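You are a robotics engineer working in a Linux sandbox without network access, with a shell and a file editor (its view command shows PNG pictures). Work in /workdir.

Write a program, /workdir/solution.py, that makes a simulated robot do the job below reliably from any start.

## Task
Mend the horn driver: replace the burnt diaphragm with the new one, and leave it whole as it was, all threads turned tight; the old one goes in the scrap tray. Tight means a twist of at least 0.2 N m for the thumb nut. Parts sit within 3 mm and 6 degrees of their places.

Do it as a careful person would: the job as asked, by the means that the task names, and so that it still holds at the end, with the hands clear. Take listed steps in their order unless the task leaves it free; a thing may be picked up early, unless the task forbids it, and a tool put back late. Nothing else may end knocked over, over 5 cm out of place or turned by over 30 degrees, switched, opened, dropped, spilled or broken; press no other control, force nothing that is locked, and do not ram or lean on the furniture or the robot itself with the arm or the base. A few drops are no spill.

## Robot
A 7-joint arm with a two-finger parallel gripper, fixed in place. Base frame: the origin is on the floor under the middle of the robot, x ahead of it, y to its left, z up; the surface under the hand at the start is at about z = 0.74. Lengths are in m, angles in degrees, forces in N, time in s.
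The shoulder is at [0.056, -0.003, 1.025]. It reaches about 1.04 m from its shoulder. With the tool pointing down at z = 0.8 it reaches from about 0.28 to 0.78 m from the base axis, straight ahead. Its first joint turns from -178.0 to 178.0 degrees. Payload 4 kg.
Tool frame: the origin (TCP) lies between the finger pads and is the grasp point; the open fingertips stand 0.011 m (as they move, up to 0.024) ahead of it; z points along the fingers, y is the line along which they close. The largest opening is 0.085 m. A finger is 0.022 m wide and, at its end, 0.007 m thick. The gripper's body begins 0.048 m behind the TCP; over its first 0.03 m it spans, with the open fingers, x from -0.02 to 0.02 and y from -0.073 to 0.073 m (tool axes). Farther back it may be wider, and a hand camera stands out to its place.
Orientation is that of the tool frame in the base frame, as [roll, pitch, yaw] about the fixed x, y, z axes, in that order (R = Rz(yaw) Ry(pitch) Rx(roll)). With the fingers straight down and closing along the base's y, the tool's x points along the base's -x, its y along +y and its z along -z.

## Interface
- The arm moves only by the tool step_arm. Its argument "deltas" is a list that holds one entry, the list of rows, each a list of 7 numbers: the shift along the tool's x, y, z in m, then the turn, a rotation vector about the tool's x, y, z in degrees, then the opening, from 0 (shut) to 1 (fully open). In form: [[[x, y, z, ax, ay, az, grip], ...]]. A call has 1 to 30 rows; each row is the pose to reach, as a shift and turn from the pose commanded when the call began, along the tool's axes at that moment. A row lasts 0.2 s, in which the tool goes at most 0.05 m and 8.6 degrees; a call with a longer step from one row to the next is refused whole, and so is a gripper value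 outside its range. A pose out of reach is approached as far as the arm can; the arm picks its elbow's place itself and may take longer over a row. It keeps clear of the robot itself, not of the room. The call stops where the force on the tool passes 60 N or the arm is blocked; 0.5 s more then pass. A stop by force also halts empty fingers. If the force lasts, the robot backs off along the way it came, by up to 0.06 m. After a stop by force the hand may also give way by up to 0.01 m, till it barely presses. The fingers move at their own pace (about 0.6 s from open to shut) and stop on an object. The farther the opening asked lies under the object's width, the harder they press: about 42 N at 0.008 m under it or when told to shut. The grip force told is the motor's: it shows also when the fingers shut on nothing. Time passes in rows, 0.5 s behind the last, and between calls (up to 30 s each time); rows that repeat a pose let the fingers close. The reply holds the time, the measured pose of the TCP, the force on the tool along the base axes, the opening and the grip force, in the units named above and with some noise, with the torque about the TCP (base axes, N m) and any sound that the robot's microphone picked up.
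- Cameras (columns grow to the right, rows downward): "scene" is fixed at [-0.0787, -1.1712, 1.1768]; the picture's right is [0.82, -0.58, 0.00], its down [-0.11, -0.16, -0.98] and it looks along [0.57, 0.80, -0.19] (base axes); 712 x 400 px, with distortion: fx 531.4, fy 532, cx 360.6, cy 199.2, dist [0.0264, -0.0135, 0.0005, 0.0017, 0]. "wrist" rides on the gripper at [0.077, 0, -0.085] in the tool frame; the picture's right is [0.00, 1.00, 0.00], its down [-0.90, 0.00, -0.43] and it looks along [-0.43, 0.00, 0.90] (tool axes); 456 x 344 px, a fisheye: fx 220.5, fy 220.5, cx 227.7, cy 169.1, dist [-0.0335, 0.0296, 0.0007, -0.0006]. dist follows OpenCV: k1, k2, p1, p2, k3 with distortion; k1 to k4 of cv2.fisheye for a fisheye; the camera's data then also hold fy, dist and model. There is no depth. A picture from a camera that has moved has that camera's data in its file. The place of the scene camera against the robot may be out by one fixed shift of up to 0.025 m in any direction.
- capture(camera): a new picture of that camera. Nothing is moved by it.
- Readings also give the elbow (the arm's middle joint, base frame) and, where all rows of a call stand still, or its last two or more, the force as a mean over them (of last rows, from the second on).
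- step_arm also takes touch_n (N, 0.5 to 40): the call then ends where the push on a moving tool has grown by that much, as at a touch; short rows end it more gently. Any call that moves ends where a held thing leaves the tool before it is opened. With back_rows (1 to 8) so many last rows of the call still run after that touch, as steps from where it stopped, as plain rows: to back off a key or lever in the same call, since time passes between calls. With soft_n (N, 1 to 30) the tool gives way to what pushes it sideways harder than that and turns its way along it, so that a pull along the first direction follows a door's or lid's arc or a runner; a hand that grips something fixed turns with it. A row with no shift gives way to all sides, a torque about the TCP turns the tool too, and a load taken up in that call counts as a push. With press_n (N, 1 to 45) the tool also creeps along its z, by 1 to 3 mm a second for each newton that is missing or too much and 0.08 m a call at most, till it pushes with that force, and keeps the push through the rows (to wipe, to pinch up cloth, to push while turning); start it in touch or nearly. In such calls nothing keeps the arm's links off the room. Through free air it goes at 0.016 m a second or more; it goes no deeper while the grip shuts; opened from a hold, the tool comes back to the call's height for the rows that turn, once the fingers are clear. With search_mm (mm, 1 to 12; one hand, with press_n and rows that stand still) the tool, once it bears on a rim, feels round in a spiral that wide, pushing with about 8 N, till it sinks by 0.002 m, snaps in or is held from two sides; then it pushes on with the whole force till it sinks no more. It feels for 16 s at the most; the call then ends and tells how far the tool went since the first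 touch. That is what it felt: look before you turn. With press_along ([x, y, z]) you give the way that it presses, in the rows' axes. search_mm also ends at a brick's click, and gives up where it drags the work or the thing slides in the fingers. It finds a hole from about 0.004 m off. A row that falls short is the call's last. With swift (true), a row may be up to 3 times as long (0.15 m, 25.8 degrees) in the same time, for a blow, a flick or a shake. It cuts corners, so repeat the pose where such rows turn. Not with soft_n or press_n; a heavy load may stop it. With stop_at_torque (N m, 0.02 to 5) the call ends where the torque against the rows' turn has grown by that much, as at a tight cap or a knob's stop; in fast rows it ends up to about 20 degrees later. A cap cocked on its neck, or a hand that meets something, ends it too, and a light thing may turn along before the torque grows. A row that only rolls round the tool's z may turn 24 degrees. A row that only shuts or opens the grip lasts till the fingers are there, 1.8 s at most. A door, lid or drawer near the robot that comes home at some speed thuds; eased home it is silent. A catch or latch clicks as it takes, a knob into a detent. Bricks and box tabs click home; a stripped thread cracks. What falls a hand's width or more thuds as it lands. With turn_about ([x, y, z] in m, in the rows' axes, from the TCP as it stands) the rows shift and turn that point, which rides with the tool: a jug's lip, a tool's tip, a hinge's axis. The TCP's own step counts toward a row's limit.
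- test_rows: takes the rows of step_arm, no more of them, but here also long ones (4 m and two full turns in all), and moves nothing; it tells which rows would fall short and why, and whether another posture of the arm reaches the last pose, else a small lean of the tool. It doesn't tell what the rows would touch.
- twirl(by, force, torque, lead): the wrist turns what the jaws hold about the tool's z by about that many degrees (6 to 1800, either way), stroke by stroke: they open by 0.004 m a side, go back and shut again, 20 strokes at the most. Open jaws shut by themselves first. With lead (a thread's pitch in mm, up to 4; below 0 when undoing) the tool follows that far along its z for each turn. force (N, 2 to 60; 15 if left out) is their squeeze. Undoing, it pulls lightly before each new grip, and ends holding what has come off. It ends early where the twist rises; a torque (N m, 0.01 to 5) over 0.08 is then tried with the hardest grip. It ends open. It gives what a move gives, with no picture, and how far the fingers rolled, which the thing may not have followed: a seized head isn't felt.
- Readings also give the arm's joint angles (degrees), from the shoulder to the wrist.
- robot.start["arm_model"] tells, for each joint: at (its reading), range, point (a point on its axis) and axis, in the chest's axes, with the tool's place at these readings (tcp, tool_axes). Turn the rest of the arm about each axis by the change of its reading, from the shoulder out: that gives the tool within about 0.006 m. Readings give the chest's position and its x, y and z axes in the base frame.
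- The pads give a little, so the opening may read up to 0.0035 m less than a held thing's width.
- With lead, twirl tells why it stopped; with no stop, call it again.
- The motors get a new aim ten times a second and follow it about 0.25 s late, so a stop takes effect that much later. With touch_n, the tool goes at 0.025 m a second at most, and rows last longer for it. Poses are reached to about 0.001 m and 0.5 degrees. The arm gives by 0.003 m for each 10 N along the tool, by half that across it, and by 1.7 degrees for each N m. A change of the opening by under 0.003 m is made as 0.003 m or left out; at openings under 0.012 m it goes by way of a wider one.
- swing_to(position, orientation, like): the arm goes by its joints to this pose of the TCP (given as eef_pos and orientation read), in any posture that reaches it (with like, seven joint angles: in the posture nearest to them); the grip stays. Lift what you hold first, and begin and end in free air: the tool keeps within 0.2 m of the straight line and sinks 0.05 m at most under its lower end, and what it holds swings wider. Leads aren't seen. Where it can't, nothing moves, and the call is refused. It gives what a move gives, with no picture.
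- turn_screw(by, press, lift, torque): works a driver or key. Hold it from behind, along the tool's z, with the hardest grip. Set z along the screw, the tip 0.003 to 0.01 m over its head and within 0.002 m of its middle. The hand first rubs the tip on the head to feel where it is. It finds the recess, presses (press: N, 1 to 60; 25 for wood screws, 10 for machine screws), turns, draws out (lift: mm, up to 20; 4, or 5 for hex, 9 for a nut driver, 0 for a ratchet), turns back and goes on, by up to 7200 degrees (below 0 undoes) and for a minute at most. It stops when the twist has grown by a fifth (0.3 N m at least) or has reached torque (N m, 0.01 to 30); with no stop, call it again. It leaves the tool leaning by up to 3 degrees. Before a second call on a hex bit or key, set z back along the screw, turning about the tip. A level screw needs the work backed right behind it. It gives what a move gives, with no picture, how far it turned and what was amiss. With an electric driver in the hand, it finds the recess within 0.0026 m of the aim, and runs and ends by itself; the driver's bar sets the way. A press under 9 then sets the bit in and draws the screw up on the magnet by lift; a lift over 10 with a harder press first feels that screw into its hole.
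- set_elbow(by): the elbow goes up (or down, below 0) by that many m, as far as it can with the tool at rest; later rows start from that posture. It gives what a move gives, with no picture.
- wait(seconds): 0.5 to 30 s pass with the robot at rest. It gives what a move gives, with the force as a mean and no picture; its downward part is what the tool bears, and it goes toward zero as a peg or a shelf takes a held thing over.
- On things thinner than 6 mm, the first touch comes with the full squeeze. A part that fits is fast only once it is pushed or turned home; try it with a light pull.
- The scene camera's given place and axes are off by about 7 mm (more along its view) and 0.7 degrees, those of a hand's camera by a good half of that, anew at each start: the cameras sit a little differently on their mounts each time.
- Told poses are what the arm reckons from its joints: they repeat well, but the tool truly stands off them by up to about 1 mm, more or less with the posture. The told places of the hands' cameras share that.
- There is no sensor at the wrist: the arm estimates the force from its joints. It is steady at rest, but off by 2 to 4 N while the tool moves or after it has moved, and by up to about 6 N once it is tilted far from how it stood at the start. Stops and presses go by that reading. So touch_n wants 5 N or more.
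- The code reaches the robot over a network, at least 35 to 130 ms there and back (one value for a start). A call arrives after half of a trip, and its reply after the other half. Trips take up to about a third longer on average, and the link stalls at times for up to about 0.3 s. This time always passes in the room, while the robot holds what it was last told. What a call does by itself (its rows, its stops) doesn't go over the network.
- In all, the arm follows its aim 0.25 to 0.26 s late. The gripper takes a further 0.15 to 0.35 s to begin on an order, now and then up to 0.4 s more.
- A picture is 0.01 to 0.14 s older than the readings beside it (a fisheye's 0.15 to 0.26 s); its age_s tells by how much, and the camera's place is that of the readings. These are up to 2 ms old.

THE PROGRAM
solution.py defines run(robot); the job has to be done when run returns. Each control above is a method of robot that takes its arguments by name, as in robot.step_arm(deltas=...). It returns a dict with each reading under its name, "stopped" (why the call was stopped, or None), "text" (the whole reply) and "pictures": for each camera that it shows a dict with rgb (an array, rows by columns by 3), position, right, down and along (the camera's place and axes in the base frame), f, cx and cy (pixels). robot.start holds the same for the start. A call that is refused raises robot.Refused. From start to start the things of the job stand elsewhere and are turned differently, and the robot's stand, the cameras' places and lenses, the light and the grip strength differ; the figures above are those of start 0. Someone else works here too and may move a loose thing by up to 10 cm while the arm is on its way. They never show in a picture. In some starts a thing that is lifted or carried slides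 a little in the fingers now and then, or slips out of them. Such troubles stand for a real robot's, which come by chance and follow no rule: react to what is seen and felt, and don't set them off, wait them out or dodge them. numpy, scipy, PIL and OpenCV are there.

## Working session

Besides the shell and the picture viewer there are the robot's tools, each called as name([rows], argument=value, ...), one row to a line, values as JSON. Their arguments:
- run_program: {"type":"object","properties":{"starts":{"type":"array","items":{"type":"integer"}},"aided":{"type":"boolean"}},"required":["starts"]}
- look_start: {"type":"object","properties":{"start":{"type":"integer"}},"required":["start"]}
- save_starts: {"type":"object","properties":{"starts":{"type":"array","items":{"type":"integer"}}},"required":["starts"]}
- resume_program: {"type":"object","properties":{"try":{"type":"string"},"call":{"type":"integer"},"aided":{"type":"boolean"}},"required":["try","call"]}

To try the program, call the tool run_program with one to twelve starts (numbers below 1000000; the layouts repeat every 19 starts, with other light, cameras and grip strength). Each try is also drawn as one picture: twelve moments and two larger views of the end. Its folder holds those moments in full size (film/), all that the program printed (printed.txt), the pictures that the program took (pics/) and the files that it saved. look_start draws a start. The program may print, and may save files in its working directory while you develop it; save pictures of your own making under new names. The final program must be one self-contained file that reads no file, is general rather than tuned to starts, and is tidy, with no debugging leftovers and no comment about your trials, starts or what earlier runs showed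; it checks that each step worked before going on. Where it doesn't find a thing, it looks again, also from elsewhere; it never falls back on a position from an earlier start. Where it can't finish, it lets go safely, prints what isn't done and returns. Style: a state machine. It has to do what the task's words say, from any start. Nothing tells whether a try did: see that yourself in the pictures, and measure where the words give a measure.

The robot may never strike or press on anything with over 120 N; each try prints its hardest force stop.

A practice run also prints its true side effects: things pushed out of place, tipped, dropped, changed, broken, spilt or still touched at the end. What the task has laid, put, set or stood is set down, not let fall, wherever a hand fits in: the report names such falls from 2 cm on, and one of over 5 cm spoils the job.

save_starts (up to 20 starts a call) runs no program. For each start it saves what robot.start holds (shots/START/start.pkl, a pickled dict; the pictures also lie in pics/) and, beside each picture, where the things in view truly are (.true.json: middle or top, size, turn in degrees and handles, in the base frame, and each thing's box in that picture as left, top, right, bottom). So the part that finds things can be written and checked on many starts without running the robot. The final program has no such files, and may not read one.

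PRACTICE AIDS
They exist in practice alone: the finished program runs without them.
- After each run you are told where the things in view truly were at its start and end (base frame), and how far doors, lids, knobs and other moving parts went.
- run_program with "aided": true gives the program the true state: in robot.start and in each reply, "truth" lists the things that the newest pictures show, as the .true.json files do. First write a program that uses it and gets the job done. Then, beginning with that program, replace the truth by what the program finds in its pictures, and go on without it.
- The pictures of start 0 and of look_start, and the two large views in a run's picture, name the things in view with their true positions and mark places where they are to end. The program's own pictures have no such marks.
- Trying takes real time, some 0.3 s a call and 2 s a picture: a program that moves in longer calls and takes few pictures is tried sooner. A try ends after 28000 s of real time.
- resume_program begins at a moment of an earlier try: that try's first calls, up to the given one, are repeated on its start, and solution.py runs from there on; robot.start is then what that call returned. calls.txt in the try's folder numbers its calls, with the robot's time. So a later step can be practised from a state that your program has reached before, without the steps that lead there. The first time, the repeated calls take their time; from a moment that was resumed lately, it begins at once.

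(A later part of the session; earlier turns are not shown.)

```bash
cd /workdir && grep -h "left the tool" runs/021_*/out.txt | wc -l; for f in runs/021_*/out.txt; do awk -v f=$f '/^[A-Z]/{tag=$0} /INJECTED/{inj=1} />> .*left the tool/{print substr(f,15,3), substr(tag,1,40)}' $f; done | sort | uniq -c | awk '{$1=$1};1' | cut -c1-60 | paste - - | column -t -s$'\t'; python dev/stat.py 021 x | grep -E "^(fit_|touch|study|chart|calib)" | cut -c1-150
```

```text
6
calibrate_camera CALIBRATE                  n 24 sup 0.61 0.68 0.73 (145p6) xy 0.7 1.8 (137p6) z -1.8 0.6
chart_bench  SURVEY                     n 12 sup 1.00 1.00 1.00 (136p1) xy 4.4 8.1 (138p1) z 0.0 0.0
fit_driver                              n362 sup 0.40 0.62 0.76 (138p81) xy 0.9 2.5 (137p89) z -1.8 0.6
fit_held     FIT BACK COVER             n 12 sup 0.52 0.59 0.67 (145p98) xy 0.9 2.2 (137p84) z -2.7 1.1
fit_held     FIT CLAMP RING             n 12 sup 0.59 0.65 0.70 (145p74) xy 0.9 3.5 (137p74) z -2.5 1.2
fit_held     FIT CORK GASKET            n 13 sup 0.46 0.51 0.66 (136p57) xy 1.0 2.7 (137p69) z -3.3 -0.3
fit_held     FIT FELT DAMPER            n 12 sup 0.44 0.54 0.63 (145p93) xy 1.0 1.3 (147p77) z -2.1 0.5
fit_held     FIT NEW DIAPHRAGM          n 15 sup 0.47 0.56 0.60 (145p63) xy 0.9 3.0 (137p64) z -2.4 0.8
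fit_held     FIT THUMB NUT              n 45 sup 0.40 0.52 0.62 (145p119) xy 1.1 2.3 (137p128) z -2.2 1.7
fit_held     SCRAP BURNT DIAPHRAGM      n 11 sup 0.50 0.57 0.63 (141p52) xy 1.4 2.4 (137p59) z -1.6 1.0
fit_held     SET_DOWN BACK COVER        n 12 sup 0.45 0.65 0.74 (138p105) xy 0.9 2.1 (138p105) z -2.6 2.1
fit_held     SET_DOWN CLAMP RING        n 11 sup 0.60 0.64 0.69 (146p81) xy 1.1 1.9 (142p45) z -1.8 0.8
fit_held     SET_DOWN CORK GASKET       n 11 sup 0.56 0.62 0.71 (145p50) xy 1.0 1.7 (147p43) z -3.2 0.4
fit_held     SET_DOWN FELT DAMPER       n 12 sup 0.37 0.51 0.57 (141p35) xy 1.0 5.2 (144p132) z -2.9 5.7
fit_held     SET_DOWN THUMB NUT         n 40 sup 0.43 0.63 0.74 (146p20) xy 0.9 7.4 (137p103) z -1.5 3.4
fit_held     TAKE BACK COVER            n 28 sup 0.52 0.61 0.71 (145p97) xy 0.9 8.3 (144p62) z -4.4 7.0
fit_held     TAKE BURNT DIAPHRAGM       n 12 sup 0.57 0.62 0.69 (141p49) xy 1.2 2.7 (137p57) z -1.3 0.5
fit_held     TAKE CLAMP RING            n 25 sup 0.52 0.65 0.70 (141p39) xy 1.1 3.4 (137p73) z -2.4 1.4
fit_held     TAKE CORK GASKET           n 25 sup 0.44 0.59 0.70 (138p80) xy 1.3 2.7 (137p68) z -2.8 0.6
fit_held     TAKE FELT DAMPER           n 27 sup 0.38 0.55 0.68 (145p92) xy 0.8 4.4 (144p131) z -3.8 5.4
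fit_held     TAKE NEW DIAPHRAGM         n 12 sup 0.46 0.53 0.56 (145p62) xy 1.2 2.5 (137p63) z -1.3 0.4
fit_held     TAKE THUMB NUT             n 57 sup 0.42 0.58 0.68 (138p114) xy 0.6 2.4 (137p102) z -5.3 1.3
fit_held     UNSCREW THUMB NUT          n 36 sup 0.47 0.58 0.71 (138p16) xy 0.8 1.9 (137p12) z -1.7 0.9
fit_lying    FIT BACK COVER             n 11 sup 0.58 0.63 0.72 (138p111) xy 0.9 2.6 (137p85) z -1.8 0.6
fit_lying    FIT CLAMP RING             n 11 sup 0.65 0.72 0.77 (145p75) xy 0.8 2.0 (137p75) z -1.3 1.1
fit_lying    FIT CORK GASKET            n 11 sup 0.51 0.66 0.71 (145p70) xy 0.9 1.9 (137p70) z -1.8 0.6
fit_lying    FIT FELT DAMPER            n 11 sup 0.44 0.59 0.78 (139p73) xy 1.3 1.6 (145p94) z -1.6 0.8
fit_lying    FIT NEW DIAPHRAGM          n 11 sup 0.51 0.64 0.74 (145p64) xy 1.2 2.3 (137p65) z -1.3 1.1
fit_lying    LOCATE BACK COVER          n 28 sup 0.52 0.66 0.72 (144p60) xy 0.9 7.9 (144p60) z -4.7 8.6
fit_lying    LOCATE BURNT DIAPHRAGM     n 12 sup 0.60 0.71 0.80 (145p52) xy 1.0 2.2 (137p55) z -1.3 1.1
fit_lying    LOCATE CLAMP RING          n 25 sup 0.67 0.79 0.83 (138p33) xy 0.8 2.5 (137p71) z -1.3 1.1
fit_lying    LOCATE CORK GASKET         n 25 sup 0.52 0.74 0.83 (145p47) xy 0.7 2.4 (137p66) z -2.6 0.6
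fit_lying    LOCATE FELT DAMPER         n 27 sup 0.41 0.60 0.85 (145p37) xy 0.9 2.7 (144p129) z -2.1 0.8
fit_lying    LOCATE NEW DIAPHRAGM       n 12 sup 0.48 0.59 0.68 (145p60) xy 0.7 2.5 (137p61) z -1.3 0.7
fit_lying    LOCATE THUMB NUT           n 59 sup 0.06 0.73 0.79 (147p93) xy 0.8 67.3 (147p93) z -1.8 1.7
fit_lying    SCRAP BURNT DIAPHRAGM      n 11 sup 0.50 0.64 0.73 (145p59) xy 0.8 2.3 (144p85) z -1.3 1.1
fit_lying    SET_DOWN BACK COVER        n 12 sup 0.63 0.67 0.77 (138p27) xy 1.0 1.6 (142p36) z -1.8 0.6
fit_lying    SET_DOWN CLAMP RING        n 10 sup 0.56 0.76 0.81 (141p41) xy 1.2 2.4 (141p41) z -1.3 1.1
fit_lying    SET_DOWN CORK GASKET       n  9 sup 0.73 0.78 0.83 (144p79) xy 0.7 1.8 (145p51) z -0.8 0.6
fit_lying    SET_DOWN FELT DAMPER       n 11 sup 0.45 0.59 0.64 (141p36) xy 0.7 2.3 (137p34) z -2.1 -0.1
fit_lying    SET_DOWN THUMB NUT         n 22 sup 0.69 0.74 0.80 (136p22) xy 0.9 1.9 (141p20) z -1.8 0.6
fit_lying    TAKE BACK COVER            n 28 sup 0.56 0.62 0.66 (145p26) xy 0.8 8.8 (144p61) z -4.4 8.0
fit_lying    TAKE BURNT DIAPHRAGM       n 12 sup 0.60 0.64 0.69 (139p48) xy 1.2 2.7 (137p56) z -1.3 1.1
fit_lying    TAKE CLAMP RING            n 25 sup 0.55 0.66 0.73 (141p38) xy 0.8 2.0 (137p72) z -1.3 1.1
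fit_lying    TAKE CORK GASKET           n 25 sup 0.53 0.65 0.72 (137p48) xy 0.9 2.6 (137p67) z -2.5 0.6
fit_lying    TAKE FELT DAMPER           n 27 sup 0.46 0.57 0.78 (144p138) xy 0.6 2.8 (144p130) z -2.6 0.8
fit_lying    TAKE NEW DIAPHRAGM         n 12 sup 0.50 0.55 0.60 (145p61) xy 0.6 2.7 (137p62) z -1.3 0.7
fit_lying    TAKE THUMB NUT             n 58 sup 0.08 0.62 0.75 (147p92) xy 0.8 68.4 (147p92) z -1.8 2.1
fit_on_stud  FIT THUMB NUT              n 32 sup 0.51 0.68 0.77 (145p112) xy 1.1 1.9 (137p90) z -4.6 1.9
fit_on_stud  SCREW THUMB NUT            n 64 sup 0.50 0.65 0.76 (138p125) xy 0.9 2.1 (141p116) z -2.7 2.1
fit_on_stud  UNSCREW THUMB NUT          n 36 sup 0.65 0.72 0.77 (142p15) xy 0.7 2.1 (137p11) z -1.9 1.4
study        SEARCH BACK COVER          n  8 sup 0.08 0.56 0.75 (144p55) xy 8.8 490.8 (136p75) z -23.1 40.3
study        SEARCH BURNT DIAPHRAGM     n  1 sup 0.64 0.64 0.64 (140p72) xy 1.1 1.1 (140p72) z -0.9 -0.9
study        SEARCH CLAMP RING          n  4 sup 0.66 0.69 0.73 (146p85) xy 0.4 0.6 (147p68) z -0.5 0.7
study        SEARCH CORK GASKET         n  5 sup 0.64 0.68 0.79 (137p46) xy 0.7 2.3 (137p54) z -2.6 0.6
study        SEARCH FELT DAMPER         n 13 sup 0.15 0.49 0.78 (144p117) xy 1.2 97.9 (144p117) z -21.2 26.8
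study        SEARCH NEW DIAPHRAGM       n 13 sup 0.52 0.61 0.69 (145p10) xy 0.8 1.4 (137p10) z -1.3 0.7
study        SEARCH THUMB NUT           n 42 sup 0.24 0.73 0.84 (140p42) xy 0.6 290.7 (140p42) z -12.4 1.7
touch        CALIBRATE                  n 12 sup -1.80 -0.05 0.60 (137p) xy 0.4 0.5 (136p) z 0.0 0.0
touch        FIT BACK COVER             n 12 sup -0.90 -0.40 19.00 (137p) xy 0.4 0.9 (141p) z 0.0 0.0
touch        FIT CLAMP RING             n 11 sup -0.30 0.00 0.30 (136p) xy 0.4 0.9 (144p) z 0.0 0.0
touch        FIT CORK GASKET            n 11 sup -1.10 -0.50 1.10 (142p) xy 0.4 1.1 (145p) z 0.0 0.0
touch        FIT FELT DAMPER            n 11 sup -2.00 0.20 0.50 (139p) xy 0.4 0.9 (145p) z 0.0 0.0
touch        FIT NEW DIAPHRAGM          n 11 sup -0.50 -0.10 0.40 (141p) xy 0.3 0.7 (141p) z 0.0 0.0
touch        FIT THUMB NUT              n 32 sup -0.70 -0.30 8.10 (138p) xy 0.9 1.7 (138p) z 0.0 0.0
touch        SCRAP BURNT DIAPHRAGM      n 11 sup -1.00 0.00 0.20 (140p) xy 0.6 1.1 (142p) z 0.0 0.0
touch        SET_DOWN BACK COVER        n 12 sup -2.00 0.50 1.80 (138p) xy 0.4 0.8 (146p) z 0.0 0.0
touch        SET_DOWN CLAMP RING        n 11 sup -1.10 0.00 0.10 (146p) xy 0.4 0.7 (138p) z 0.0 0.0
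touch        SET_DOWN CORK GASKET       n 11 sup -1.20 -0.20 -0.00 (137p) xy 0.2 0.9 (142p) z 0.0 0.0
touch        SET_DOWN FELT DAMPER       n 12 sup -3.60 -0.15 6.00 (144p) xy 0.4 0.8 (145p) z 0.0 0.0
touch        SET_DOWN THUMB NUT         n 40 sup -1.00 0.30 3.80 (144p) xy 0.4 0.9 (143p) z 0.0 0.0bash: column: command not found
```

```bash
cd /workdir && for f in runs/021_*/out.txt; do awk -v f=$f '/^[A-Z]/{tag=$0} />> .*left the tool/{print substr(f,15,3), substr(tag,1,40)}' $f; done; cd dev; export OMP_NUM_THREADS=1; (python dry.py "[19,23,25,29,36]" | cut -c1-150) & (python dry.py "[20,24,27,33,35,37]" | cut -c1-150); wait
```

```text
143 SET_DOWN BACK COVER (HAND) call 120 t 39
144 FIT THUMB NUT (HAND) call 562 t 1528 rea
144 SET_DOWN THUMB NUT (HAND) call 581 t 158
The driver is mended.
19 [0.61 0.  ] rows 2171 calls 273 cpu 14 [('thum', 596, 140), ('thum', 584, -136), ('thum', 656, -148), ('back', 728, 176), ('felt', 728, -124), ('cl
The driver is mended.
23 [0.67 0.19] rows 2162 calls 271 cpu 11 [('thum', 584, 296), ('thum', 584, 80), ('thum', 704, 56), ('back', 692, -64), ('felt', 620, 368), ('clam', 
The driver is mended.
25 [0.64 0.07] rows 2171 calls 272 cpu 11 [('thum', 560, 188), ('thum', 512, 8), ('thum', 620, -64), ('back', 656, 296), ('felt', 500, 128), ('clam', 
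   SETBACK State.SET_DOWN there is no free place for the back cover
   SETBACK State.SET_DOWN there is no free place for the back cover
   SETBACK State.SET_DOWN there is no free place for the back cover
   SETBACK State.SET_DOWN there is no free place for the back cover
   SETBACK State.SET_DOWN there is no free place for the back cover
   SETBACK State.SET_DOWN there is no free place for the back cover
   SETBACK State.SET_DOWN there is no free place for the back cover
   SETBACK State.SET_DOWN there is no free place for the back cover
   SETBACK State.SET_DOWN there is no free place for the back cover
   SETBACK State.SET_DOWN there is no free place for the back cover
   SETBACK State.SET_DOWN there is no free place for the back cover
   SETBACK State.SET_DOWN there is no free place for the back cover
   SETBACK State.SET_DOWN there is no free place for the back cover
   SETBACK State.SET_DOWN there is no free place for the back cover
   SETBACK State.SET_DOWN there is no free place for the back cover
   SETBACK State.SET_DOWN there is no free place for the back cover
   SETBACK State.SET_DOWN there is no free place for the back cover
   SETBACK State.SET_DOWN there is no free place for the back cover
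   SETBACK State.SET_DOWN there is no free place for the back cover
   SETBACK State.SET_DOWN there is no free place for the back cover
   SETBACK State.SET_DOWN there is no free place for the back cover
   SETBACK State.SET_DOWN there is no free place for the back cover
   SETBACK State.SET_DOWN there is no free place for the back cover
   CLEAR -0.0012 State.GIVE_UP back cover
   CLEAR -0.0036 State.GIVE_UP back cover
   CLEAR -0.0036 State.GIVE_UP back cover
   CLEAR -0.0039 State.GIVE_UP back cover
   CLEAR -0.0055 State.GIVE_UP back cover
   CLEAR -0.0061 State.GIVE_UP back cover
   CLEAR -0.0121 State.GIVE_UP back cover
   CLEAR -0.0123 State.GIVE_UP back cover
   CLEAR -0.0126 State.GIVE_UP back cover
   CLEAR -0.0135 State.GIVE_UP back cover
   CLEAR -0.0179 State.GIVE_UP back cover
   CLEAR -0.0182 State.GIVE_UP back cover
   CLEAR -0.0192 State.GIVE_UP back cover
   CLEAR -0.0202 State.GIVE_UP back cover
   CLEAR -0.0212 State.GIVE_UP back cover
   CLEAR -0.0230 State.GIVE_UP back cover
   CLEAR -0.0239 State.GIVE_UP back cover
   CLEAR -0.0235 State.GIVE_UP back cover
   CLEAR -0.0238 State.GIVE_UP back cover
   CLEAR -0.0240 State.GIVE_UP back cover
   CLEAR -0.0243 State.GIVE_UP back cover
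   CLEAR -0.0274 State.GIVE_UP back cover
   CLEAR -0.0333 State.GIVE_UP back cover
   CLEAR -0.0393 State.GIVE_UP back cover
   CLEAR -0.0452 State.GIVE_UP back cover
   CLEAR -0.0512 State.GIVE_UP back cover
   CLEAR -0.0571 State.GIVE_UP back cover
   CLEAR -0.0631 State.GIVE_UP back cover
   CLEAR -0.0690 State.GIVE_UP back cover
   CLEAR -0.0750 State.GIVE_UP back cover
   CLEAR -0.0809 State.GIVE_UP back cover
   CLEAR -0.0869 State.GIVE_UP back cover
   CLEAR -0.0928 State.GIVE_UP back cover
   CLEAR -0.0988 State.GIVE_UP back cover
   CLEAR -0.1047 State.GIVE_UP back cover
   CLEAR -0.1107 State.GIVE_UP back cover
   CLEAR -0.1166 State.GIVE_UP back cover
   CLEAR -0.1226 State.GIVE_UP back cover
   CLEAR -0.1207 State.GIVE_UP back cover
The driver is not mended: there is no free place for the back cover.
Not done: the back cover on the bench.
Not done: the felt damper on the bench.
Not done: the clamp ring on the bench.
Not done: the cork gasket on the bench.
Not done: the burnt diaphragm in the scrap tray.
Not done: the new diaphragm in its seat.
Not done: the cork gasket in its seat.
Not done: the clamp ring in its seat.
Not done: the felt damper in its seat.
Not done: the back cover in its seat.
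Not done: the thumb nut in its seat.
Not done: the thumb nut in its seat.
Not done: the thumb nut in its seat.
   CLEAR -0.0723 State.WITHDRAW back cover
   CLEAR -0.0257 State.WITHDRAW back cover
   CLEAR -0.0200 State.WITHDRAW back cover
   CLEAR -0.0051 State.WITHDRAW back cover
29 [0.58 0.26] rows 914 calls 84 cpu 3 [('thum', 464, 344), ('thum', 512, 140), ('thum', 584, 116)]
The driver is mended.
36 [0.59 0.05] rows 2148 calls 272 cpu 12 [('thum', 560, 200), ('thum', 548, -76), ('thum', 668, -64), ('back', 680, 260), ('felt', 608, -112), ('clam
The driver is mended.
20 [ 0.57 -0.03] rows 2176 calls 272 cpu 11 [('thum', 524, 104), ('thum', 608, -208), ('thum', 632, 104), ('back', 656, 224), ('felt', 692, 68), ('cla
The driver is mended.
24 [0.65 0.04] rows 2163 calls 272 cpu 9 [('thum', 620, 176), ('thum', 524, 92), ('thum', 620, -100), ('back', 572, 284), ('felt', 524, -40), ('clam',
The driver is mended.
27 [0.5  0.24] rows 2181 calls 271 cpu 11 [('thum', 632, 272), ('thum', 512, 104), ('thum', 572, 116), ('back', 656, 32), ('felt', 632, 176), ('clam',
The driver is mended.
33 [0.71 0.  ] rows 2152 calls 271 cpu 12 [('thum', 632, 116), ('thum', 584, -40), ('thum', 644, -112), ('back', 632, 236), ('felt', 572, 32), ('clam'
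The driver is mended.
35 [0.64 0.09] rows 2170 calls 273 cpu 12 [('thum', 620, 248), ('thum', 524, 152), ('thum', 608, -40), ('back', 572, 356), ('felt', 536, -4), ('clam',
The driver is mended.
37 [0.62 0.15] rows 2161 calls 273 cpu 11 [('thum', 548, 284), ('thum', 488, 152), ('thum', 596, 8), ('back', 596, 392), ('felt', 524, 32), ('clam', 6
```

```bash
cd /workdir && sed -n 60,201p src/a_geometry.py; cat src/c_vision.py
```

```text
def bearing(vector):
    return np.degrees(np.arctan2(vector[1], vector[0]))


def heading(angle):
    return np.array([np.cos(np.radians(angle)), np.sin(np.radians(angle)), 0.0])


def wrap(angle, period=360):
    return (angle + period / 2) % period - period / 2


def apart(one, other):
    """The distance between places, seen from above."""
    return np.linalg.norm(np.subtract(one, other)[..., :2], axis=-1)


def unit(vectors):
    return vectors / np.maximum(np.linalg.norm(vectors, axis=-1, keepdims=True), 1e-12)


class Shape:
    """A solid made of upright tubes (x, y, bore radius, radius, bottom, top) and of boxes
    (turn about z, x from, x to, y from, y to, z from, z to), given in mm. Of the rounded
    tubes only the top rim is a visible edge, and the domes show none."""

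    def __init__(self, tubes=(), boxes=(), rounded=(), domes=(), spacing=1.5, edged=True):
        self.walls, self.rimmed, self.tubes = (np.array(group, float).reshape(-1, 6) * MM for group in (
            tubes, [*tubes, *rounded], [*tubes, *rounded, *domes]))
        self.boxes = [(pose(turn=UP * box[0])[:3, :3], np.array(box[1::2]) * MM, np.array(box[2::2]) * MM)
                      for box in boxes]
        self.spacing = spacing * MM
        if edged:
            self.points, self.tangents = self.creases()

    def rims(self):
        """Every rim of a tube and long edge of a box, as points and their directions."""
        for index, (x, y, bore, radius, bottom, top) in enumerate(self.rimmed):
            for r, z in itertools.product((bore, radius), (bottom, top) if index < len(self.walls) else (top,)):
                if r > 0:
                    angle = np.linspace(0, 2 * np.pi, max(16, int(2 * np.pi * r / self.spacing)), endpoint=False)
                    yield (np.c_[x + r * np.cos(angle), y + r * np.sin(angle), 0 * angle + z],
                           np.c_[-np.sin(angle), np.cos(angle), 0 * angle])
        for axes, low, high in self.boxes:
            x = np.arange(low[0] + self.spacing / 2, high[0], self.spacing)
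            for y, z in itertools.product((low[1], high[1]), (low[2], high[2])):
                yield np.c_[x, 0 * x + y, 0 * x + z] @ axes.T, np.tile(axes[:, 0], (len(x), 1))

    def creases(self):
        """Those rims where the surface really bends, each once."""
        points, tangents = (np.vstack(group) for group in zip(*self.rims()))
        across = np.cross(tangents, UP)
        filled = sum(self.distance(points + 0.2 * MM * (a * across + b * UP)) < 0 for a in (-1, 1) for b in (-1, 1))
        keep = np.intersect1d(np.flatnonzero(filled % 2), np.unique(points.round(5), axis=0, return_index=True)[1])
        return points[keep], tangents[keep]

    def edges(self, eye):
        """The creases and the outlines of the round walls, as seen from the eye."""
        points, tangents = [self.points], [self.tangents]
        for x, y, _, radius, bottom, top in self.walls:
            sight = eye[:2] - (x, y)
            if np.hypot(*sight) > radius * 1.05:
                z = np.arange(bottom + self.spacing, top - self.spacing / 2, self.spacing)
                for side in (-1, 1):
                    angle = np.arctan2(sight[1], sight[0]) + side * np.arccos(radius / np.hypot(*sight))
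                    points.append(np.c_[0 * z + x + radius * np.cos(angle), 0 * z + y + radius * np.sin(angle), z])
                    tangents.append(np.tile(UP, (len(z), 1)))
        return np.vstack(points), np.vstack(tangents)

    def distance(self, points):
        """How far each point lies outside the solid (below 0: inside)."""
        nearest = np.full(points.shape[:-1], np.inf)
        for x, y, bore, radius, bottom, top in self.tubes:
            r = np.hypot(points[..., 0] - x, points[..., 1] - y)
            across = np.maximum(r - radius, bore - r) if bore else r - radius
            along = np.maximum(points[..., 2] - top, bottom - points[..., 2])
            nearest = np.minimum(nearest, np.where((across > 0) & (along > 0), np.hypot(across, along),
                                                   np.maximum(across, along)))
        for axes, low, high in self.boxes:
            over = np.abs(points @ axes - (low + high) / 2) - (high - low) / 2
            nearest = np.minimum(nearest, np.linalg.norm(np.maximum(over, 0), axis=-1) + np.minimum(over.max(-1), 0))
        return nearest

    def hides(self, points, eye, slack=0.1 * MM):
        """Whether the solid, shrunk by the slack, lies between each point and the eye."""
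        sight = eye - points + 1e-12
        hidden = np.zeros(len(points), bool)
        if len(self.tubes):
            x, y, bore, radius, bottom, top = self.tubes.T[..., None]
            ends = [(level - points[:, 2]) / sight[:, 2] for level in (bottom + slack, top - slack)]
            first, last = np.maximum(np.minimum(*ends), 0), np.minimum(np.maximum(*ends), 1)
            dx, dy = points[:, 0] - x, points[:, 1] - y
            closest = -(dx * sight[:, 0] + dy * sight[:, 1]) / (sight[:, 0] ** 2 + sight[:, 1] ** 2)
            r_first, r_last, r_least = (np.hypot(dx + t * sight[:, 0], dy + t * sight[:, 1])
                                        for t in (first, last, np.clip(closest, first, last)))
            hidden |= ((first < last) & (r_least < radius - slack)
                       & (np.maximum(r_first, r_last) > bore + slack * (bore > 0))).any(0)
        for axes, low, high in self.boxes:
            ends = [(corner - points @ axes) / (sight @ axes) for corner in (low + slack, high - slack)]
            hidden |= np.maximum(np.minimum(*ends).max(1), 0) < np.minimum(np.maximum(*ends).min(1), 1)
        return hidden

    def skin(self, spacing):
        """Points all over the outside of the solid."""
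        def spread(low, high):
            return np.linspace(low, high, int(np.ceil((high - low) / spacing)) + 1)

        points = []
        for x, y, _, radius, bottom, top in self.tubes:
            for z in spread(bottom, top):
                angle = spread(0, 2 * np.pi * radius)[1:] / radius
                points.append(np.c_[x + radius * np.cos(angle), y + radius * np.sin(angle), 0 * angle + z])
        for axes, low, high in self.boxes:
            grid = np.array(list(itertools.product(*map(spread, low, high))))
            points.append(grid[(np.isclose(grid, low) | np.isclose(grid, high)).any(1)] @ axes.T)
        return np.vstack(points)


def fingertip(opening):
    """How far the fingertips stand ahead of the TCP at this opening."""
    return (11 + 0.94 * (np.sqrt(57.15 ** 2 - (opening / MM / 2 - 4.9) ** 2) - 43)) * MM


def finger_boxes(opening):
    tip, half = fingertip(opening) / MM, opening / MM / 2
    return [(side, *box) for side in (0, 180) for box in (
        (-11, 11, half, half + 7.5, tip - 19, tip), (-11, 11, half, half + 15, tip - 40, tip - 19),
        (-19, 19, max(half - 10, 0), half + 30, -50, tip - 40), (-20, 20, 0, 73, -78, -48))]


@lru_cache(None)
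def hand_skin(*openings):
    """Points on the fingers at these openings and on all behind them, in the tool frame, with
    the room that each is to keep."""
    behind = Shape([(0, 0, 0, 40, -150, -78), (0, 0, 0, 48, -350, -150)],
                   [(0, 30, 102, -18, 18, -115, -73), (0, 30, 82, -47, 47, -165, -133), (0, -54, -30, -20, 20, -115, -73)],
                   edged=False)
    points = np.vstack([behind.skin(14 * MM)] + [Shape(boxes=finger_boxes(opening), edged=False).skin(7 * MM)
                                                  for opening in openings])
    return points, np.clip(MM + 0.1 * (fingertip(max(openings)) - points[:, 2]), MM, 10 * MM)


# ---------------------------------------------------------------- seeing

FAINT = 0.035


class Fit(NamedTuple):
    support: float
    pose: np.ndarray


class View:
    """One picture of the wrist camera, with the tool's pose and opening when it was taken."""

    def __init__(self, picture, mount, correction, opening):
        self.rgb = picture['rgb']
        self.told = camera_pose(picture)
        self.tool = self.told @ inverse(mount)
        self.camera = self.told @ correction
        self.focal = np.array([picture['f'], picture.get('fy', picture['f'])])
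        self.middle = np.array([picture['cx'], picture['cy']])
        self.lens = np.array(picture['dist'][:4])
        self.fingers = Shape(boxes=finger_boxes(opening), edged=False)
        fine = cv2.resize(self.rgb.astype(np.float32), None, fx=2, fy=2, interpolation=cv2.INTER_CUBIC)
        fine = cv2.GaussianBlur(fine, (0, 0), 0.8)
        level = cv2.GaussianBlur(fine.mean(2), (0, 0), 5)[..., None] + 25
        dx, dy = (cv2.Sobel(fine, cv2.CV_32F, *order, scale=0.25) / level for order in ((1, 0), (0, 1)))
        self.slopes = np.dstack([(dx * dx).mean(2), (dx * dy).mean(2), (dy * dy).mean(2)])

    @property
    def eye(self):
        return self.camera[:3, 3]

    def pixels(self, points, camera=None):
        local = placed(inverse(self.camera if camera is None else camera), points)
        r = np.maximum(np.hypot(local[..., 0], local[..., 1]), 1e-9)
        angle = np.minimum(np.arctan2(r, local[..., 2]), 1.6)
        bent = angle * (1 + np.polyval([*self.lens[::-1], 0], angle ** 2))
        return local[..., :2] * (bent / r)[..., None] * self.focal + self.middle

    def rays(self, pixels):
        flat = (np.asarray(pixels, float) - self.middle) / self.focal
        bent = np.maximum(np.linalg.norm(flat, axis=-1, keepdims=True), 1e-9)
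        angle = bent
        for _ in range(8):
            angle = bent / (1 + np.polyval([*self.lens[::-1], 0], angle ** 2))
        return np.concatenate([flat / bent * np.sin(angle), np.cos(angle)], -1) @ self.camera[:3, :3].T

    def shows(self, points, bodies=()):
        """Whether each point is in the picture and hidden by neither fingers nor bodies."""
        pixels = self.pixels(points)
        seen = ((pixels > 4) & (pixels < np.array(self.rgb.shape[1::-1]) - 5)).all(1)
        seen &= np.linalg.norm((pixels - self.middle) / self.focal, axis=1) < 1.02
        for shape, frame, slack in [(self.fingers, self.tool, -0.7 * MM), *((*body, 0.1 * MM) for body in bodies)]:
            back = inverse(frame)
            seen[seen] = ~shape.hides(placed(back, points[seen]), placed(back, self.eye), slack)
        return seen

    def contrast(self, pixels, normals):
        """The relative change of colour across an edge with this normal, less that along it."""
        xx, xy, yy = np.moveaxis(sample(self.slopes, 2 * pixels + 0.5), -1, 0)
        across = xx * normals[..., 0] ** 2 + 2 * xy * normals[..., 0] * normals[..., 1] + yy * normals[..., 1] ** 2
        return np.sqrt(np.maximum(2 * across - xx - yy, 0))

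    def grain(self):
        """How clearly and which way edges run round each pixel, as a vector at twice their normal's angle."""
        xx, xy, yy = np.moveaxis(self.slopes, -1, 0)
        return cv2.resize(blur(np.dstack([xx - yy, 2 * xy]) / (xx + yy + FAINT ** 2)[..., None], 2.5), self.rgb.shape[1::-1])

    def edge_offsets(self, pixels, normals, reach):
        """How far off along each normal the nearest clear edge lies, and how clear it is (0 to 1)."""
        steps = np.arange(-reach - 0.5, reach + 0.6, 0.25)
        profile = self.contrast(pixels[:, None] + steps[:, None] * normals[:, None], normals[:, None])
        profile = cv2.GaussianBlur(profile, (5, 1), 1.0)
        before, here, after = profile[:, :-2], profile[:, 1:-1], profile[:, 2:]
        merit = ((here > before) & (here >= after)) * np.sqrt(here) * np.exp(-(steps[1:-1] / reach) ** 2)
        best = np.arange(len(pixels)), merit.argmax(1)
        between = (after - before)[best] / np.maximum(2 * (2 * here - before - after)[best], 1e-9)
        return steps[1:-1][best[1]] + 0.25 * np.clip(between, -0.5, 0.5), clearness(here[best]) * (merit[best] > 0)


def camera_pose(picture):
    frame = pose(picture['position'])
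    frame[:3, :3] = Rotation.from_matrix(np.array([picture[k] for k in ('right', 'down', 'along')]).T).as_matrix()
    return frame


def sample(image, pixels):
    """The image's values at these pixels, interpolated."""
    flat = pixels.reshape(-1, 2).astype(np.float32)
    grid = np.pad(flat, ((0, 256 - len(flat) % 256), (0, 0))).reshape(-1, 256, 2)
    values = cv2.remap(image, grid, None, cv2.INTER_LINEAR)
    return values.reshape(-1, *image.shape[2:])[:len(flat)].reshape(*pixels.shape[:-1], *image.shape[2:])


def blur(image, sigma):
    return cv2.GaussianBlur(image.astype(np.float32), (0, 0), sigma)


def clearness(contrast):
    return contrast ** 2 / (contrast ** 2 + FAINT ** 2)


def visible_edges(view, bodies, others=()):
    """The edge points of the bodies (shape, pose) that the view should show: for each, its
    body's index, its place on that body, its pixel and the edge's normal there."""
    owners, points, world, ahead = [], [], [], []
    for index, (shape, frame) in enumerate(bodies):
        own, tangents = shape.edges(placed(inverse(frame), view.eye))
        owners.append(np.full(len(own), index))
        points.append(own)
        world.append(placed(frame, own))
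        ahead.append(placed(frame, own + tangents * 0.1 * MM))
    owners, points, world, ahead = map(np.concatenate, (owners, points, world, ahead))
    seen = view.shows(world, [*bodies, *others])
    pixels = view.pixels(world[seen])
    along = unit(view.pixels(ahead[seen]) - pixels)
    return owners[seen], points[seen], pixels, along[:, ::-1] * (1, -1)


def edge_slopes(view, scene, values, owners, points, normals):
    """By how many pixels each edge point moves along its normal for a unit of each value."""
    def project(trial):
        bodies, correction = scene(trial)
        frames = np.array([frame for _, frame in bodies])[owners]
        world = np.einsum('nij,nj->ni', frames[:, :3, :3], points) + frames[:, :3, 3]
        return view.pixels(world, None if correction is None else view.told @ correction)

    now = project(values)
    return np.stack([((project(values + step) - now) * normals).sum(1) for step in np.eye(len(values)) * 0.01], 1) * 100


def adjust(views, scene, spreads, others=(), reaches=(5, 4, 3, 2, 1.5, 1.5), values=None):
    """Fits the values (mm or degrees, expected within their spreads of 0) for which the edges of
    scene(values) = (bodies, camera correction or None) lie on the edges of the views."""
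    spreads = np.array(spreads, float)
    values = np.zeros(len(spreads)) if values is None else np.array(values, float)
    for reach in reaches:
        bodies, correction = scene(values)
        found = []
        for view in views:
            if correction is not None:
                view.camera = view.told @ correction
            owners, points, pixels, normals = visible_edges(view, bodies, others)
            if len(pixels):
                found.append((edge_slopes(view, scene, values, owners, points, normals),
                              *view.edge_offsets(pixels, normals, reach)))
        if not found:
            break
        slopes, offsets, clear = map(np.concatenate, zip(*found))
        step = np.zeros(len(values))
        for width in (reach, reach / 2, reach / 3, reach / 3):
            weights = clear / (1 + ((offsets - slopes @ step) / width) ** 2) ** 2
            step = np.linalg.solve((slopes.T * weights) @ slopes + np.diag(spreads ** -2),
                                   (slopes.T * weights) @ offsets - values / spreads ** 2)
        values = values + step
    return values


def support(views, bodies, others=()):
    """The share of the bodies' edges that the views confirm (0 to 1)."""
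    marks = [np.zeros(10)]
    for view in views:
        _, _, pixels, normals = visible_edges(view, bodies, others)
        if len(pixels):
            offsets, clear = view.edge_offsets(pixels, normals, 1.5)
            marks.append(clear * np.exp(-(offsets / 1.0) ** 2))
    return np.concatenate(marks).mean()


def bodies_of(members, frame):
    """The bodies of a thing that is made of these members (shape, pose in it) and has this pose."""
    return [(shape, frame @ own) for shape, own in members]


def refine(views, members, start, spreads, others=(), axes=np.eye(4)):
    """The fit of one thing from a start pose. The spreads are those of its shift along, and its
    turn about, the given axes."""
    def moved(values):
        return nudged(start, axes[:3, :3] @ values[:3] * MM, axes[:3, :3] @ values[3:])

    found = moved(adjust(views, lambda values: (bodies_of(members, moved(values)), None), spreads, others))
    return Fit(support(views, bodies_of(members, found), others), found)


def best_shift(views, bodies, span, others=()):
    """The level shift, of up to span, that lays the bodies' edges best on those of the views, and its merit."""
    steps = np.linspace(-span, span, 2 * int(span / MM) + 1)
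    shifts = np.array(list(itertools.product(steps, steps, [0])))
    merits, count = -np.linalg.norm(shifts, axis=1), 10
    for view in views:
        owners, points, _, normals = visible_edges(view, bodies, others)
        some = slice(None, None, 1 + len(points) // 200)
        world = np.array([placed(bodies[owner][1], point) for owner, point in zip(owners[some], points[some])])
        if len(world):
            merits = merits + clearness(view.contrast(view.pixels(world + shifts[:, None]), normals[some]) / 2).sum(1)
            count += len(world)
    return shifts[merits.argmax()], merits.max() / count


def match(views, members, starts, span, spreads, others=(), keep=3):
    """The best fit from those starts that look most promising after a level shift."""
    shifts = [best_shift(views, bodies_of(members, start), span, others) for start in starts]
    order = np.argsort([-merit for _, merit in shifts])[:keep]
    return best_of(refine(views, members, nudged(starts[index], shifts[index][0]), spreads, others) for index in order)


def best_of(fits):
    return max(fits, key=lambda fit: fit.support, default=Fit(0, np.eye(4)))
```

```bash
cd /workdir && cat src/d_chart.py src/g_find.py
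```

```text
# ---------------------------------------------------------------- the bench from above

CELL = 2 * MM
CHART = np.stack(np.meshgrid(np.arange(0.2, 1.0, CELL), np.arange(-0.7, 0.75, CELL), [0.0], indexing='ij'), -1)[:, :, 0]


def cell_of(points):
    """Places as pixels of the chart."""
    return (np.asarray(points)[..., 1::-1] - CHART[0, 0, 1::-1]) / CELL


def chart_of(view, image, height, bodies=()):
    """An image of the view laid out on the level at this height, and where that is seen."""
    points = CHART + UP * height
    seen = view.shows(points[::2, ::2].reshape(-1, 3), bodies).reshape(points[::2, ::2].shape[:2])
    seen = cv2.resize(seen.astype(np.float32), points.shape[1::-1]) > 0.99
    return sample(image, view.pixels(points)), seen


def bench_grey(view, height):
    """The bench's colour in this view, which is taken as grey."""
    colours, seen = chart_of(view, view.rgb, height)
    colours = colours[seen & (np.hypot(CHART[..., 0] - 0.58, CHART[..., 1] / 2) < 0.2)]
    return np.median(colours[colours.mean(1) >= np.percentile(colours.mean(1), 30)], 0) + 1


def hsv_of(rgb, grey):
    return cv2.cvtColor(((rgb + 6.0) / (grey + 6.0)).astype(np.float32), cv2.COLOR_RGB2HSV)


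def coloured(hsv, colour):
    first, last, least, most = colour
    return ((hsv[..., 0] - first) % 360 <= last - first) & (hsv[..., 1] >= least) & (hsv[..., 1] <= most)


def likeness(view, kind, grey, known=()):
    """Which pixels have the part's colour and show none of the known bodies."""
    hsv = hsv_of(blur(view.rgb, 0.6), grey)
    around = cv2.medianBlur(np.clip(hsv[::2, ::2, 2] * 100, 1, 255).astype(np.uint8), 75)
    lightness = hsv[..., 2] * 100 / cv2.resize(around, hsv.shape[1::-1])
    shade = {0: hsv[..., 2] > 0.15, 1: lightness > 1.13, -1: lightness < 0.78}[kind.shade]
    cream = (kind is FELT) & coloured(hsv, CREAM) & (hsv[..., 2] > 0.65)
    mask = (coloured(hsv, kind.colour) & shade | cream).astype(np.float32)
    for shape, frame in known:
        outline = cv2.convexHull(view.pixels(placed(frame, shape.points * 1.1)).round().astype(np.int32))
        cv2.fillConvexPoly(mask, outline, 0)
    return mask


def circle_chart(view, radius, height):
    """For each cell, how much of a level circle about it lies on edges (0 to 1)."""
    colours, seen = chart_of(view, view.rgb.astype(np.float32), height)
    level = blur(colours.mean(2), 3)[..., None] + 25
    dx, dy = (cv2.Sobel(colours, cv2.CV_32F, *order, scale=0.125) / level for order in ((1, 0), (0, 1)))
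    strength = (dx * dx + dy * dy).mean(2)
    scale = seen / (strength + 0.025 ** 2)
    half = int(radius / CELL) + 3
    y, x = np.mgrid[-half:half + 1, -half:half + 1]
    ring = np.exp(-(np.hypot(x, y) - radius / CELL) ** 2)
    angle = 2 * np.arctan2(y, x)
    return sum(cv2.filter2D(slope.mean(2) * scale, -1, ring * wave / ring.sum()) for slope, wave in (
        (dx * dx - dy * dy, np.cos(angle)), (2 * dx * dy, np.sin(angle)))).clip(0).astype(np.float32)


def part_chart(view, kind, floor, grey, known=()):
    """For each cell, how likely the part lies there, on a floor at this height."""
    radius, height = np.array(kind.rim) * MM
    tint, seen = chart_of(view, likeness(view, kind, grey, known), floor + height * 0.8)
    patch = np.clip(2.5 * (blur(tint * seen, 0.75 * radius / CELL) - blur(tint * seen, 2 * radius / CELL)), 0, 0.6)
    circle = cv2.dilate(circle_chart(view, radius, floor + height), None)
    if kind.shade:
        return blur(circle * patch * 2, 1)
    return blur(patch * (0.6 + circle) + 0.4 * circle * (kind is NUT), 1)


def peaks(chart, least, gap):
    """The places of the chart's peaks, the highest first."""
    tops = (chart >= least) & (chart == cv2.dilate(chart, np.ones((2 * int(gap / CELL) + 1,) * 2)))
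    return CHART[tops][np.argsort(-chart[tops])]


def spot_driver(view, top, grey):
    """The rough pose of the assembled driver, whose magnet's top is at about this height."""
    nuts = cv2.dilate(part_chart(view, NUT, top + SEAT_HEIGHTS[NUT] * MM, grey), None)
    body = sum(cv2.dilate(circle_chart(view, radius * MM, top + height * MM), None, iterations=2)
               for radius, height in ((COVER.rim[0], SEAT_HEIGHTS[COVER] + COVER.rim[1]), (73, 0)))
    fits = []
    for yaw in range(0, 120, 3):
        chart = body * np.prod([sample(nuts, cell_of(CHART + 0.06 * heading(yaw + third))) + 0.05
                                for third in THIRDS], 0) ** (1 / 3)
        fits.append(Fit(chart.max(), pose(CHART.reshape(-1, 3)[chart.argmax()] + UP * top, UP * yaw)))
    return best_of(fits)


def spot_tray(view, floor, grey):
    """The rough pose of the red tray, or None."""
    red, seen = chart_of(view, coloured(hsv_of(blur(view.rgb, 0.6), grey), TRAY_COLOUR).astype(np.float32), floor + 0.02)
    red = cv2.morphologyEx(((red > 0.5) & seen).astype(np.uint8), cv2.MORPH_CLOSE, np.ones((9, 9)))
    for outline in sorted(cv2.findContours(red, cv2.RETR_EXTERNAL, cv2.CHAIN_APPROX_NONE)[0], key=len, reverse=True):
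        corners = cv2.boxPoints(cv2.minAreaRect(outline))[:, ::-1] * CELL + CHART[0, 0, :2]
        sides = sorted(np.diff(corners[:3], axis=0), key=np.linalg.norm)
        if np.linalg.norm(sides[0]) > 0.11 and np.linalg.norm(sides[1]) < 0.16:
            return pose([*corners.mean(0), floor], UP * bearing(sides[1]))
    return None


def merged_chart(views, height, bodies):
    """The bench's colours from several views, and where they are known."""
    total, weight = 0, 0
    for view in views:
        colours, seen = chart_of(view, view.rgb.astype(np.float32), height, bodies)
        share = np.minimum(cv2.distanceTransform(seen.astype(np.uint8), cv2.DIST_L2, 3), 40)
        total, weight = total + colours * share[..., None], weight + share
    return total / np.maximum(weight, 1e-6)[..., None], weight > 0


def spot_mat(colours, plain, inside):
    """The pose of the mat, which is bluer than the table. Its y points away from the robot."""
    blueness = np.log((colours[..., 2] + 6) / (colours[..., :2].mean(2) + 6))
    share = blur(plain, 1.5)
    blueness = blur(blueness * plain, 1.5) / np.maximum(share, 1e-3)
    known = np.dstack([blueness, share > 0.7]).astype(np.float32)
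    border = [(MAT_HALF * np.roll((side, along), axis), np.roll((side, 0), axis)) for axis in (0, 1) for side in (-1, 1)
              for along in np.linspace(-0.95, 0.95, int(MAT_HALF[1 - axis] / 0.01))]
    border, outward = (np.array(group) @ (1, 1j) for group in zip(*border))

    def merits(middles, yaw, gap):
        ends = [middles[:, None] + (border + side * gap * outward) * np.exp(1j * np.radians(yaw)) for side in (-1, 1)]
        inner, outer = (sample(known, cell_of(np.stack([end.real, end.imag], -1))) for end in ends)
        return (np.clip(inner[..., 0] - outer[..., 0], -0.05, 0.05) * inner[..., 1] * outer[..., 1]).mean(1)

    middle, yaw = complex(*inside[:2]), -90.0
    for spans, step, turns, gap in ((MAT_HALF, 0.012, np.arange(-90, 90, 2.5), 0.014),
                                    ((0.03, 0.016), 0.004, np.arange(-3, 3.1, 0.6), 0.007),
                                    ((0.008, 0.005), 0.001, np.arange(-0.8, 0.9, 0.2), 0.003)):
        shifts = np.add.outer(np.arange(-spans[0], spans[0], step), 1j * np.arange(-spans[1], spans[1], step)).ravel()
        trials = [(middle + shifts * np.exp(1j * np.radians(yaw + turn)), yaw + turn) for turn in turns]
        scores = np.array([merits(*trial, gap) for trial in trials])
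        turn, shift = np.unravel_index(scores.argmax(), scores.shape)
        middle, yaw = trials[turn][0][shift], trials[turn][1]
    return pose([middle.real, middle.imag, inside[2]], UP * yaw)


# ---------------------------------------------------------------- finding things

CONFIRMED, FOUND, SURE = 0.38, 0.43, 0.5
FIXED = 0.01


def chart_bench(views):
    """The bench as the views show it, or None if the driver or the tray is not in them."""
    level = TABLE_HEIGHT + MAT_HEIGHT
    grey = bench_grey(views[-1], level)
    score, driver = best_of(spot_driver(view, level + MAGNET_HEIGHT, grey) for view in views)
    trays = [spot_tray(view, level, grey) for view in views]
    trays = [tray for tray in trays if tray is not None]
    if score < 0.45 or not trays:
        return None
    colours, seen = merged_chart(views, level, [(Shape([(0, 0, 0, 82, -56, 72)], edged=False), driver)])
    _, saturation, value = np.moveaxis(hsv_of(blur(colours, 0.8), grey), -1, 0)
    plain = seen & (saturation < 0.14) & (value > 0.5) & (value < 1.4)
    room = CELL * cv2.distanceTransform(cv2.medianBlur(plain.astype(np.uint8), 3), cv2.DIST_L2, 3)
    bench = Bench(driver, spot_mat(colours, plain, driver[:3, 3] - UP * MAGNET_HEIGHT), trays[0], room, grey)
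    new = bench.stack[NEW]
    new.pose = next((pose(hint) for view in views for hint in hints(view, bench, new)), new.pose)
    return bench


def calibrate_camera(views, members, driver):
    """The driver's fit, and the correction to the camera's told pose, from views at several yaws."""
    def scene(values):
        frame = nudged(driver, (*values[:2] * MM, 0), UP * values[2])
        return bodies_of(members, frame), pose(values[3:6] * MM, values[6:])

    shifts = [best_shift([view], bodies_of(members, driver), 12 * MM)[0][:2] / MM for view in views]
    slopes = np.vstack([np.c_[np.eye(2), -view.told[:2, :2]] for view in views])
    x, y, right, down = np.linalg.lstsq(slopes, np.concatenate(shifts), rcond=None)[0]
    bodies, correction = scene(adjust(views, scene, (9, 9, 3, 4, 4, 4, 0.6, 0.6, 0.6), (), (8, 6, 5, 4, 3, 2, 1.5, 1.5),
                                      (x, y, 0, right, down, 0, 0, 0, 0)))
    return Fit(support(views, bodies), bodies[0][1]), correction


def fit_driver(view, bench, without=None, others=()):
    """The driver's fit near its last pose or, failing that, wherever the view shows its round plate."""
    members, spreads = bench.members(without), (2, 2, FIXED, FIXED, FIXED, 1)
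    fit = refine([view], members, bench.driver, spreads, others)
    if fit.support < CONFIRMED:
        top = bench.driver[2, 3]
        starts = [pose(middle + UP * top, UP * (bearing(bench.driver[:, 0]) + turn))
                  for middle in peaks(circle_chart(view, 72 * MM, top), 0.15, 0.02)[:2] for turn in range(-56, 60, 8)]
        fit = best_of([fit, match([view], members, starts, 6 * MM, spreads, others)])
    return fit


def own_turn(kind):
    """The spread of a part's turn about its axis, which shows only on the cover."""
    return 3 if kind is COVER else FIXED


def likelier(expected, other, margin=0.1):
    """The expected fit, unless the other is clearly better."""
    return other if other.support > expected.support + margin else expected


def fit_lying(view, bench, part):
    """The fit of a part that is thought to lie where it was. A leaning hand is less sure of its height."""
    members, others = part.kind.members, bench.neighbours(part)
    spreads = (3, 3, max((165 - tilt_of(view.tool)) / 10, FIXED), FIXED, FIXED, own_turn(part.kind))
    return likelier(refine([view], members, part.pose, spreads, others),
                    match([view], members, [part.pose], 4 * MM, spreads, others))


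def fit_on_stud(view, bench, nut):
    starts = [bench.driver @ nut.seat @ pose(UP * rise * MM) for rise in (0, 3, 6, 10)]
    return best_of(refine([view], NUT.members, start, (0.3, 0.3, 3, FIXED, FIXED, FIXED), bench.neighbours(nut))
                   for start in starts)


def fit_held(view, bench, part, grasp, opening):
    """The fit of the held part, which may have slid or turned between the pads."""
    squash = np.eye(4)
    if part.kind.soft:
        squash[:3, :3] -= (1 - opening / grasp.width) * np.outer(grasp.hold[1, :3], grasp.hold[1, :3])

    def fit_from(slide, play):
        return refine([view], [(part.kind.shape, squash)], view.tool @ nudged(grasp.hold, slide),
                      (1.5, 0.3, play, FIXED, play, own_turn(part.kind)), bench.neighbours(part), view.tool)

    steady = fit_from((0, 0, 0), FIXED)
    slid = best_of(fit_from((x * MM, 0, z * MM), 1.5) for x, z in itertools.product((-6, -2, 2, 6), repeat=2))
    return likelier(steady, slid) if np.linalg.norm((slid.pose - steady.pose)[:3, 3]) > 3 * MM else steady


def hints(view, bench, part):
    """The places at which the view may show a lost part, the likeliest first."""
    kind, known = part.kind, bench.lookalikes(part)
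    on_bench, on_driver = (part_chart(view, kind, floor, bench.grey, known) for floor in (bench.level, bench.driver[2, 3]))
    chart = np.where(apart(CHART, bench.driver[:3, 3]) < 0.075, on_driver, on_bench)
    chart *= (0.5 + 0.5 * np.exp(-apart(CHART, part.middle) / 0.2)) * (apart(CHART, bench.over_mat(CHART)) < 0.1)
    return peaks(chart, 0.07, 0.03)


def attitudes(kind):
    """The part about its middle, at all tilts in all directions."""
    return [pose(turn=tilt * heading(direction)) @ pose(turn=UP * spin) @ pose(-kind.middle)
            for tilt in (0, 15, 30, 45, 60, 75, 90, 110, 130, 148, 164, 180) if tilt <= 90 or not kind.reversible
            for direction in (range(0, 360, 15 if tilt in (75, 90) else 30) if tilt % 180 else [0])
            for spin in (range(0, 120, 15) if kind is COVER else [0])]


class Study:
    """Finds the pose of a lost part from close views of a place near it."""

    def __init__(self, views, bench, part, hint):
        self.views, self.bench, self.part, self.kind, self.hint = views, bench, part, part.kind, hint
        self.others = [(shape, frame) for shape, frame in bench.bodies(part) if apart(frame[:3, 3], hint) < 0.2]
        twins = [(shape, frame) for shape, frame in self.others if shape is self.kind.shape]
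        self.tints = [cv2.dilate(likeness(view, self.kind, bench.grey, twins), None) for view in views]
        self.grains = [view.grain() * blur(1 + tint, 1.5)[..., None] for view, tint in zip(views, self.tints)]
        self.shakes = np.random.default_rng(0).normal(size=(400, 6))

    def best(self):
        """The part lying level if it can be, else in any attitude."""
        starts = self.candidates()
        fits = [self.fit(self.settled(start), 8) for start in starts[:24]]
        if 0.25 < best_of(fits).support < SURE:
            fits += [self.fit(self.settled(start), 8) for start in starts[24:60]]
        free = self.polished(best_of(fits))
        level = best_of(self.fit(start, FIXED) for fit in (free, *fits[:3]) for start in self.floored(fit.pose))
        return likelier(level, free, 0.06)

    def votes(self, frames):
        """How well the coarse edges of the views suit each of these poses, which are much alike."""
        votes = np.zeros(len(frames))
        for view, grain in zip(self.views, self.grains):
            _, points, _, normals = visible_edges(view, [(self.kind.shape, frames[len(frames) // 2])])
            some = slice(None, None, 1 + len(points) // 50)
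            x, y = normals[some].T
            found = sample(grain, view.pixels(points[some] @ frames[:, :3, :3].transpose(0, 2, 1) + frames[:, None, :3, 3]))
            votes += (found * np.c_[x * x - y * y, 2 * x * y]).sum((1, 2)) / (len(x) + 5)
        return votes

    def candidates(self):
        """For each attitude, the best pose in which the part rests on something. The likeliest come first."""
        relief = self.bench.relief(self.hint, self.part)
        places = self.hint + np.mgrid[-45:46:3, -45:46:3, 0:1].reshape(3, -1).T * MM
        slimmed = np.ones(3) - np.array([3.5, 3.5, 0]) / self.kind.radius
        fits = []
        for attitude in attitudes(self.kind):
            skin = placed(attitude, self.kind.skin)
            skin = skin[skin[:, 2] < np.median(skin[:, 2]) + MM][::1 + len(skin) // 300] * slimmed
            frames = np.tile(attitude, (len(places), 1, 1))
            frames[:, :3, 3] += places + np.outer((sample(relief, cell_of(places[:, None] + skin)) - skin[:, 2]).max(1), UP)
            votes = self.votes(frames)
            fits.append(Fit(votes.max(), frames[votes.argmax()]))
        return [fit.pose for fit in sorted(fits, key=lambda fit: -fit.support)]

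    def settled(self, frame):
        """The pose drawn toward the best of many round it, in ever smaller steps."""
        for size in (1, 1, 0.7, 0.5, 0.3):
            shakes = self.shakes * size * (2 * MM, 2 * MM, 3 * MM, 6, 6, 6)
            frames = np.tile(frame, (len(shakes), 1, 1))
            frames[:, :3, :3] = Rotation.from_rotvec(shakes[:, 3:], degrees=True).as_matrix() @ frame[:3, :3]
            frames[:, :3, 3] += shakes[:, :3]
            frame = nudged(frame, *shakes[np.argsort(-self.votes(frames))[:5]].mean(0).reshape(2, 3))
        return frame

    def floored(self, frame):
        """The pose made level, on each of the floors that the part may have there."""
        bench, frame = self.bench, levelled(self.kind, frame)
        floors = [bench.floor(placed(frame, self.kind.skin))]
        if apart(frame[:3, 3], bench.driver[:3, 3]) < 0.075:
            floors = [bench.driver[2, 3], (bench.driver @ self.part.seat)[2, 3] + THREAD_LENGTH * (self.kind is NUT)]
        return [set_on(self.kind, frame, floor) for floor in floors]

    def polished(self, fit):
        """Fits again from all round a fit, whose edges may lie on the wrong ones of several rims."""
        turns = [np.zeros(3), *(10 * heading(direction) for direction in range(0, 360, 60))]
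        for _ in range(3):
            former, fit = fit, best_of([fit] + [self.fit(nudged(fit.pose, UP * rise * MM, turn), 8)
                                                for rise, turn in itertools.product((-2, 3), turns)])
            if fit.support < former.support + 0.01:
                break
        return fit

    def fit(self, start, play):
        """The fit from a start, with this play in height and tilt. It has less support if its edges
        lack the part's colour, or if it floats or sinks in."""
        share, frame = refine(self.views, self.kind.members, start, (3, 3, play / 3, play, play, 5), self.others)
        edges = [visible_edges(view, [(self.kind.shape, frame)], self.others)[2] for view in self.views]
        tinted = np.concatenate([[0], *map(sample, self.tints, edges)]).mean()
        gap = abs(self.bench.gaps(placed(frame, self.kind.skin), self.part).min())
        return Fit(share * min(0.25 + 2 * tinted, 1) - 0.04 * max(gap / MM - 3, 0), frame)
```

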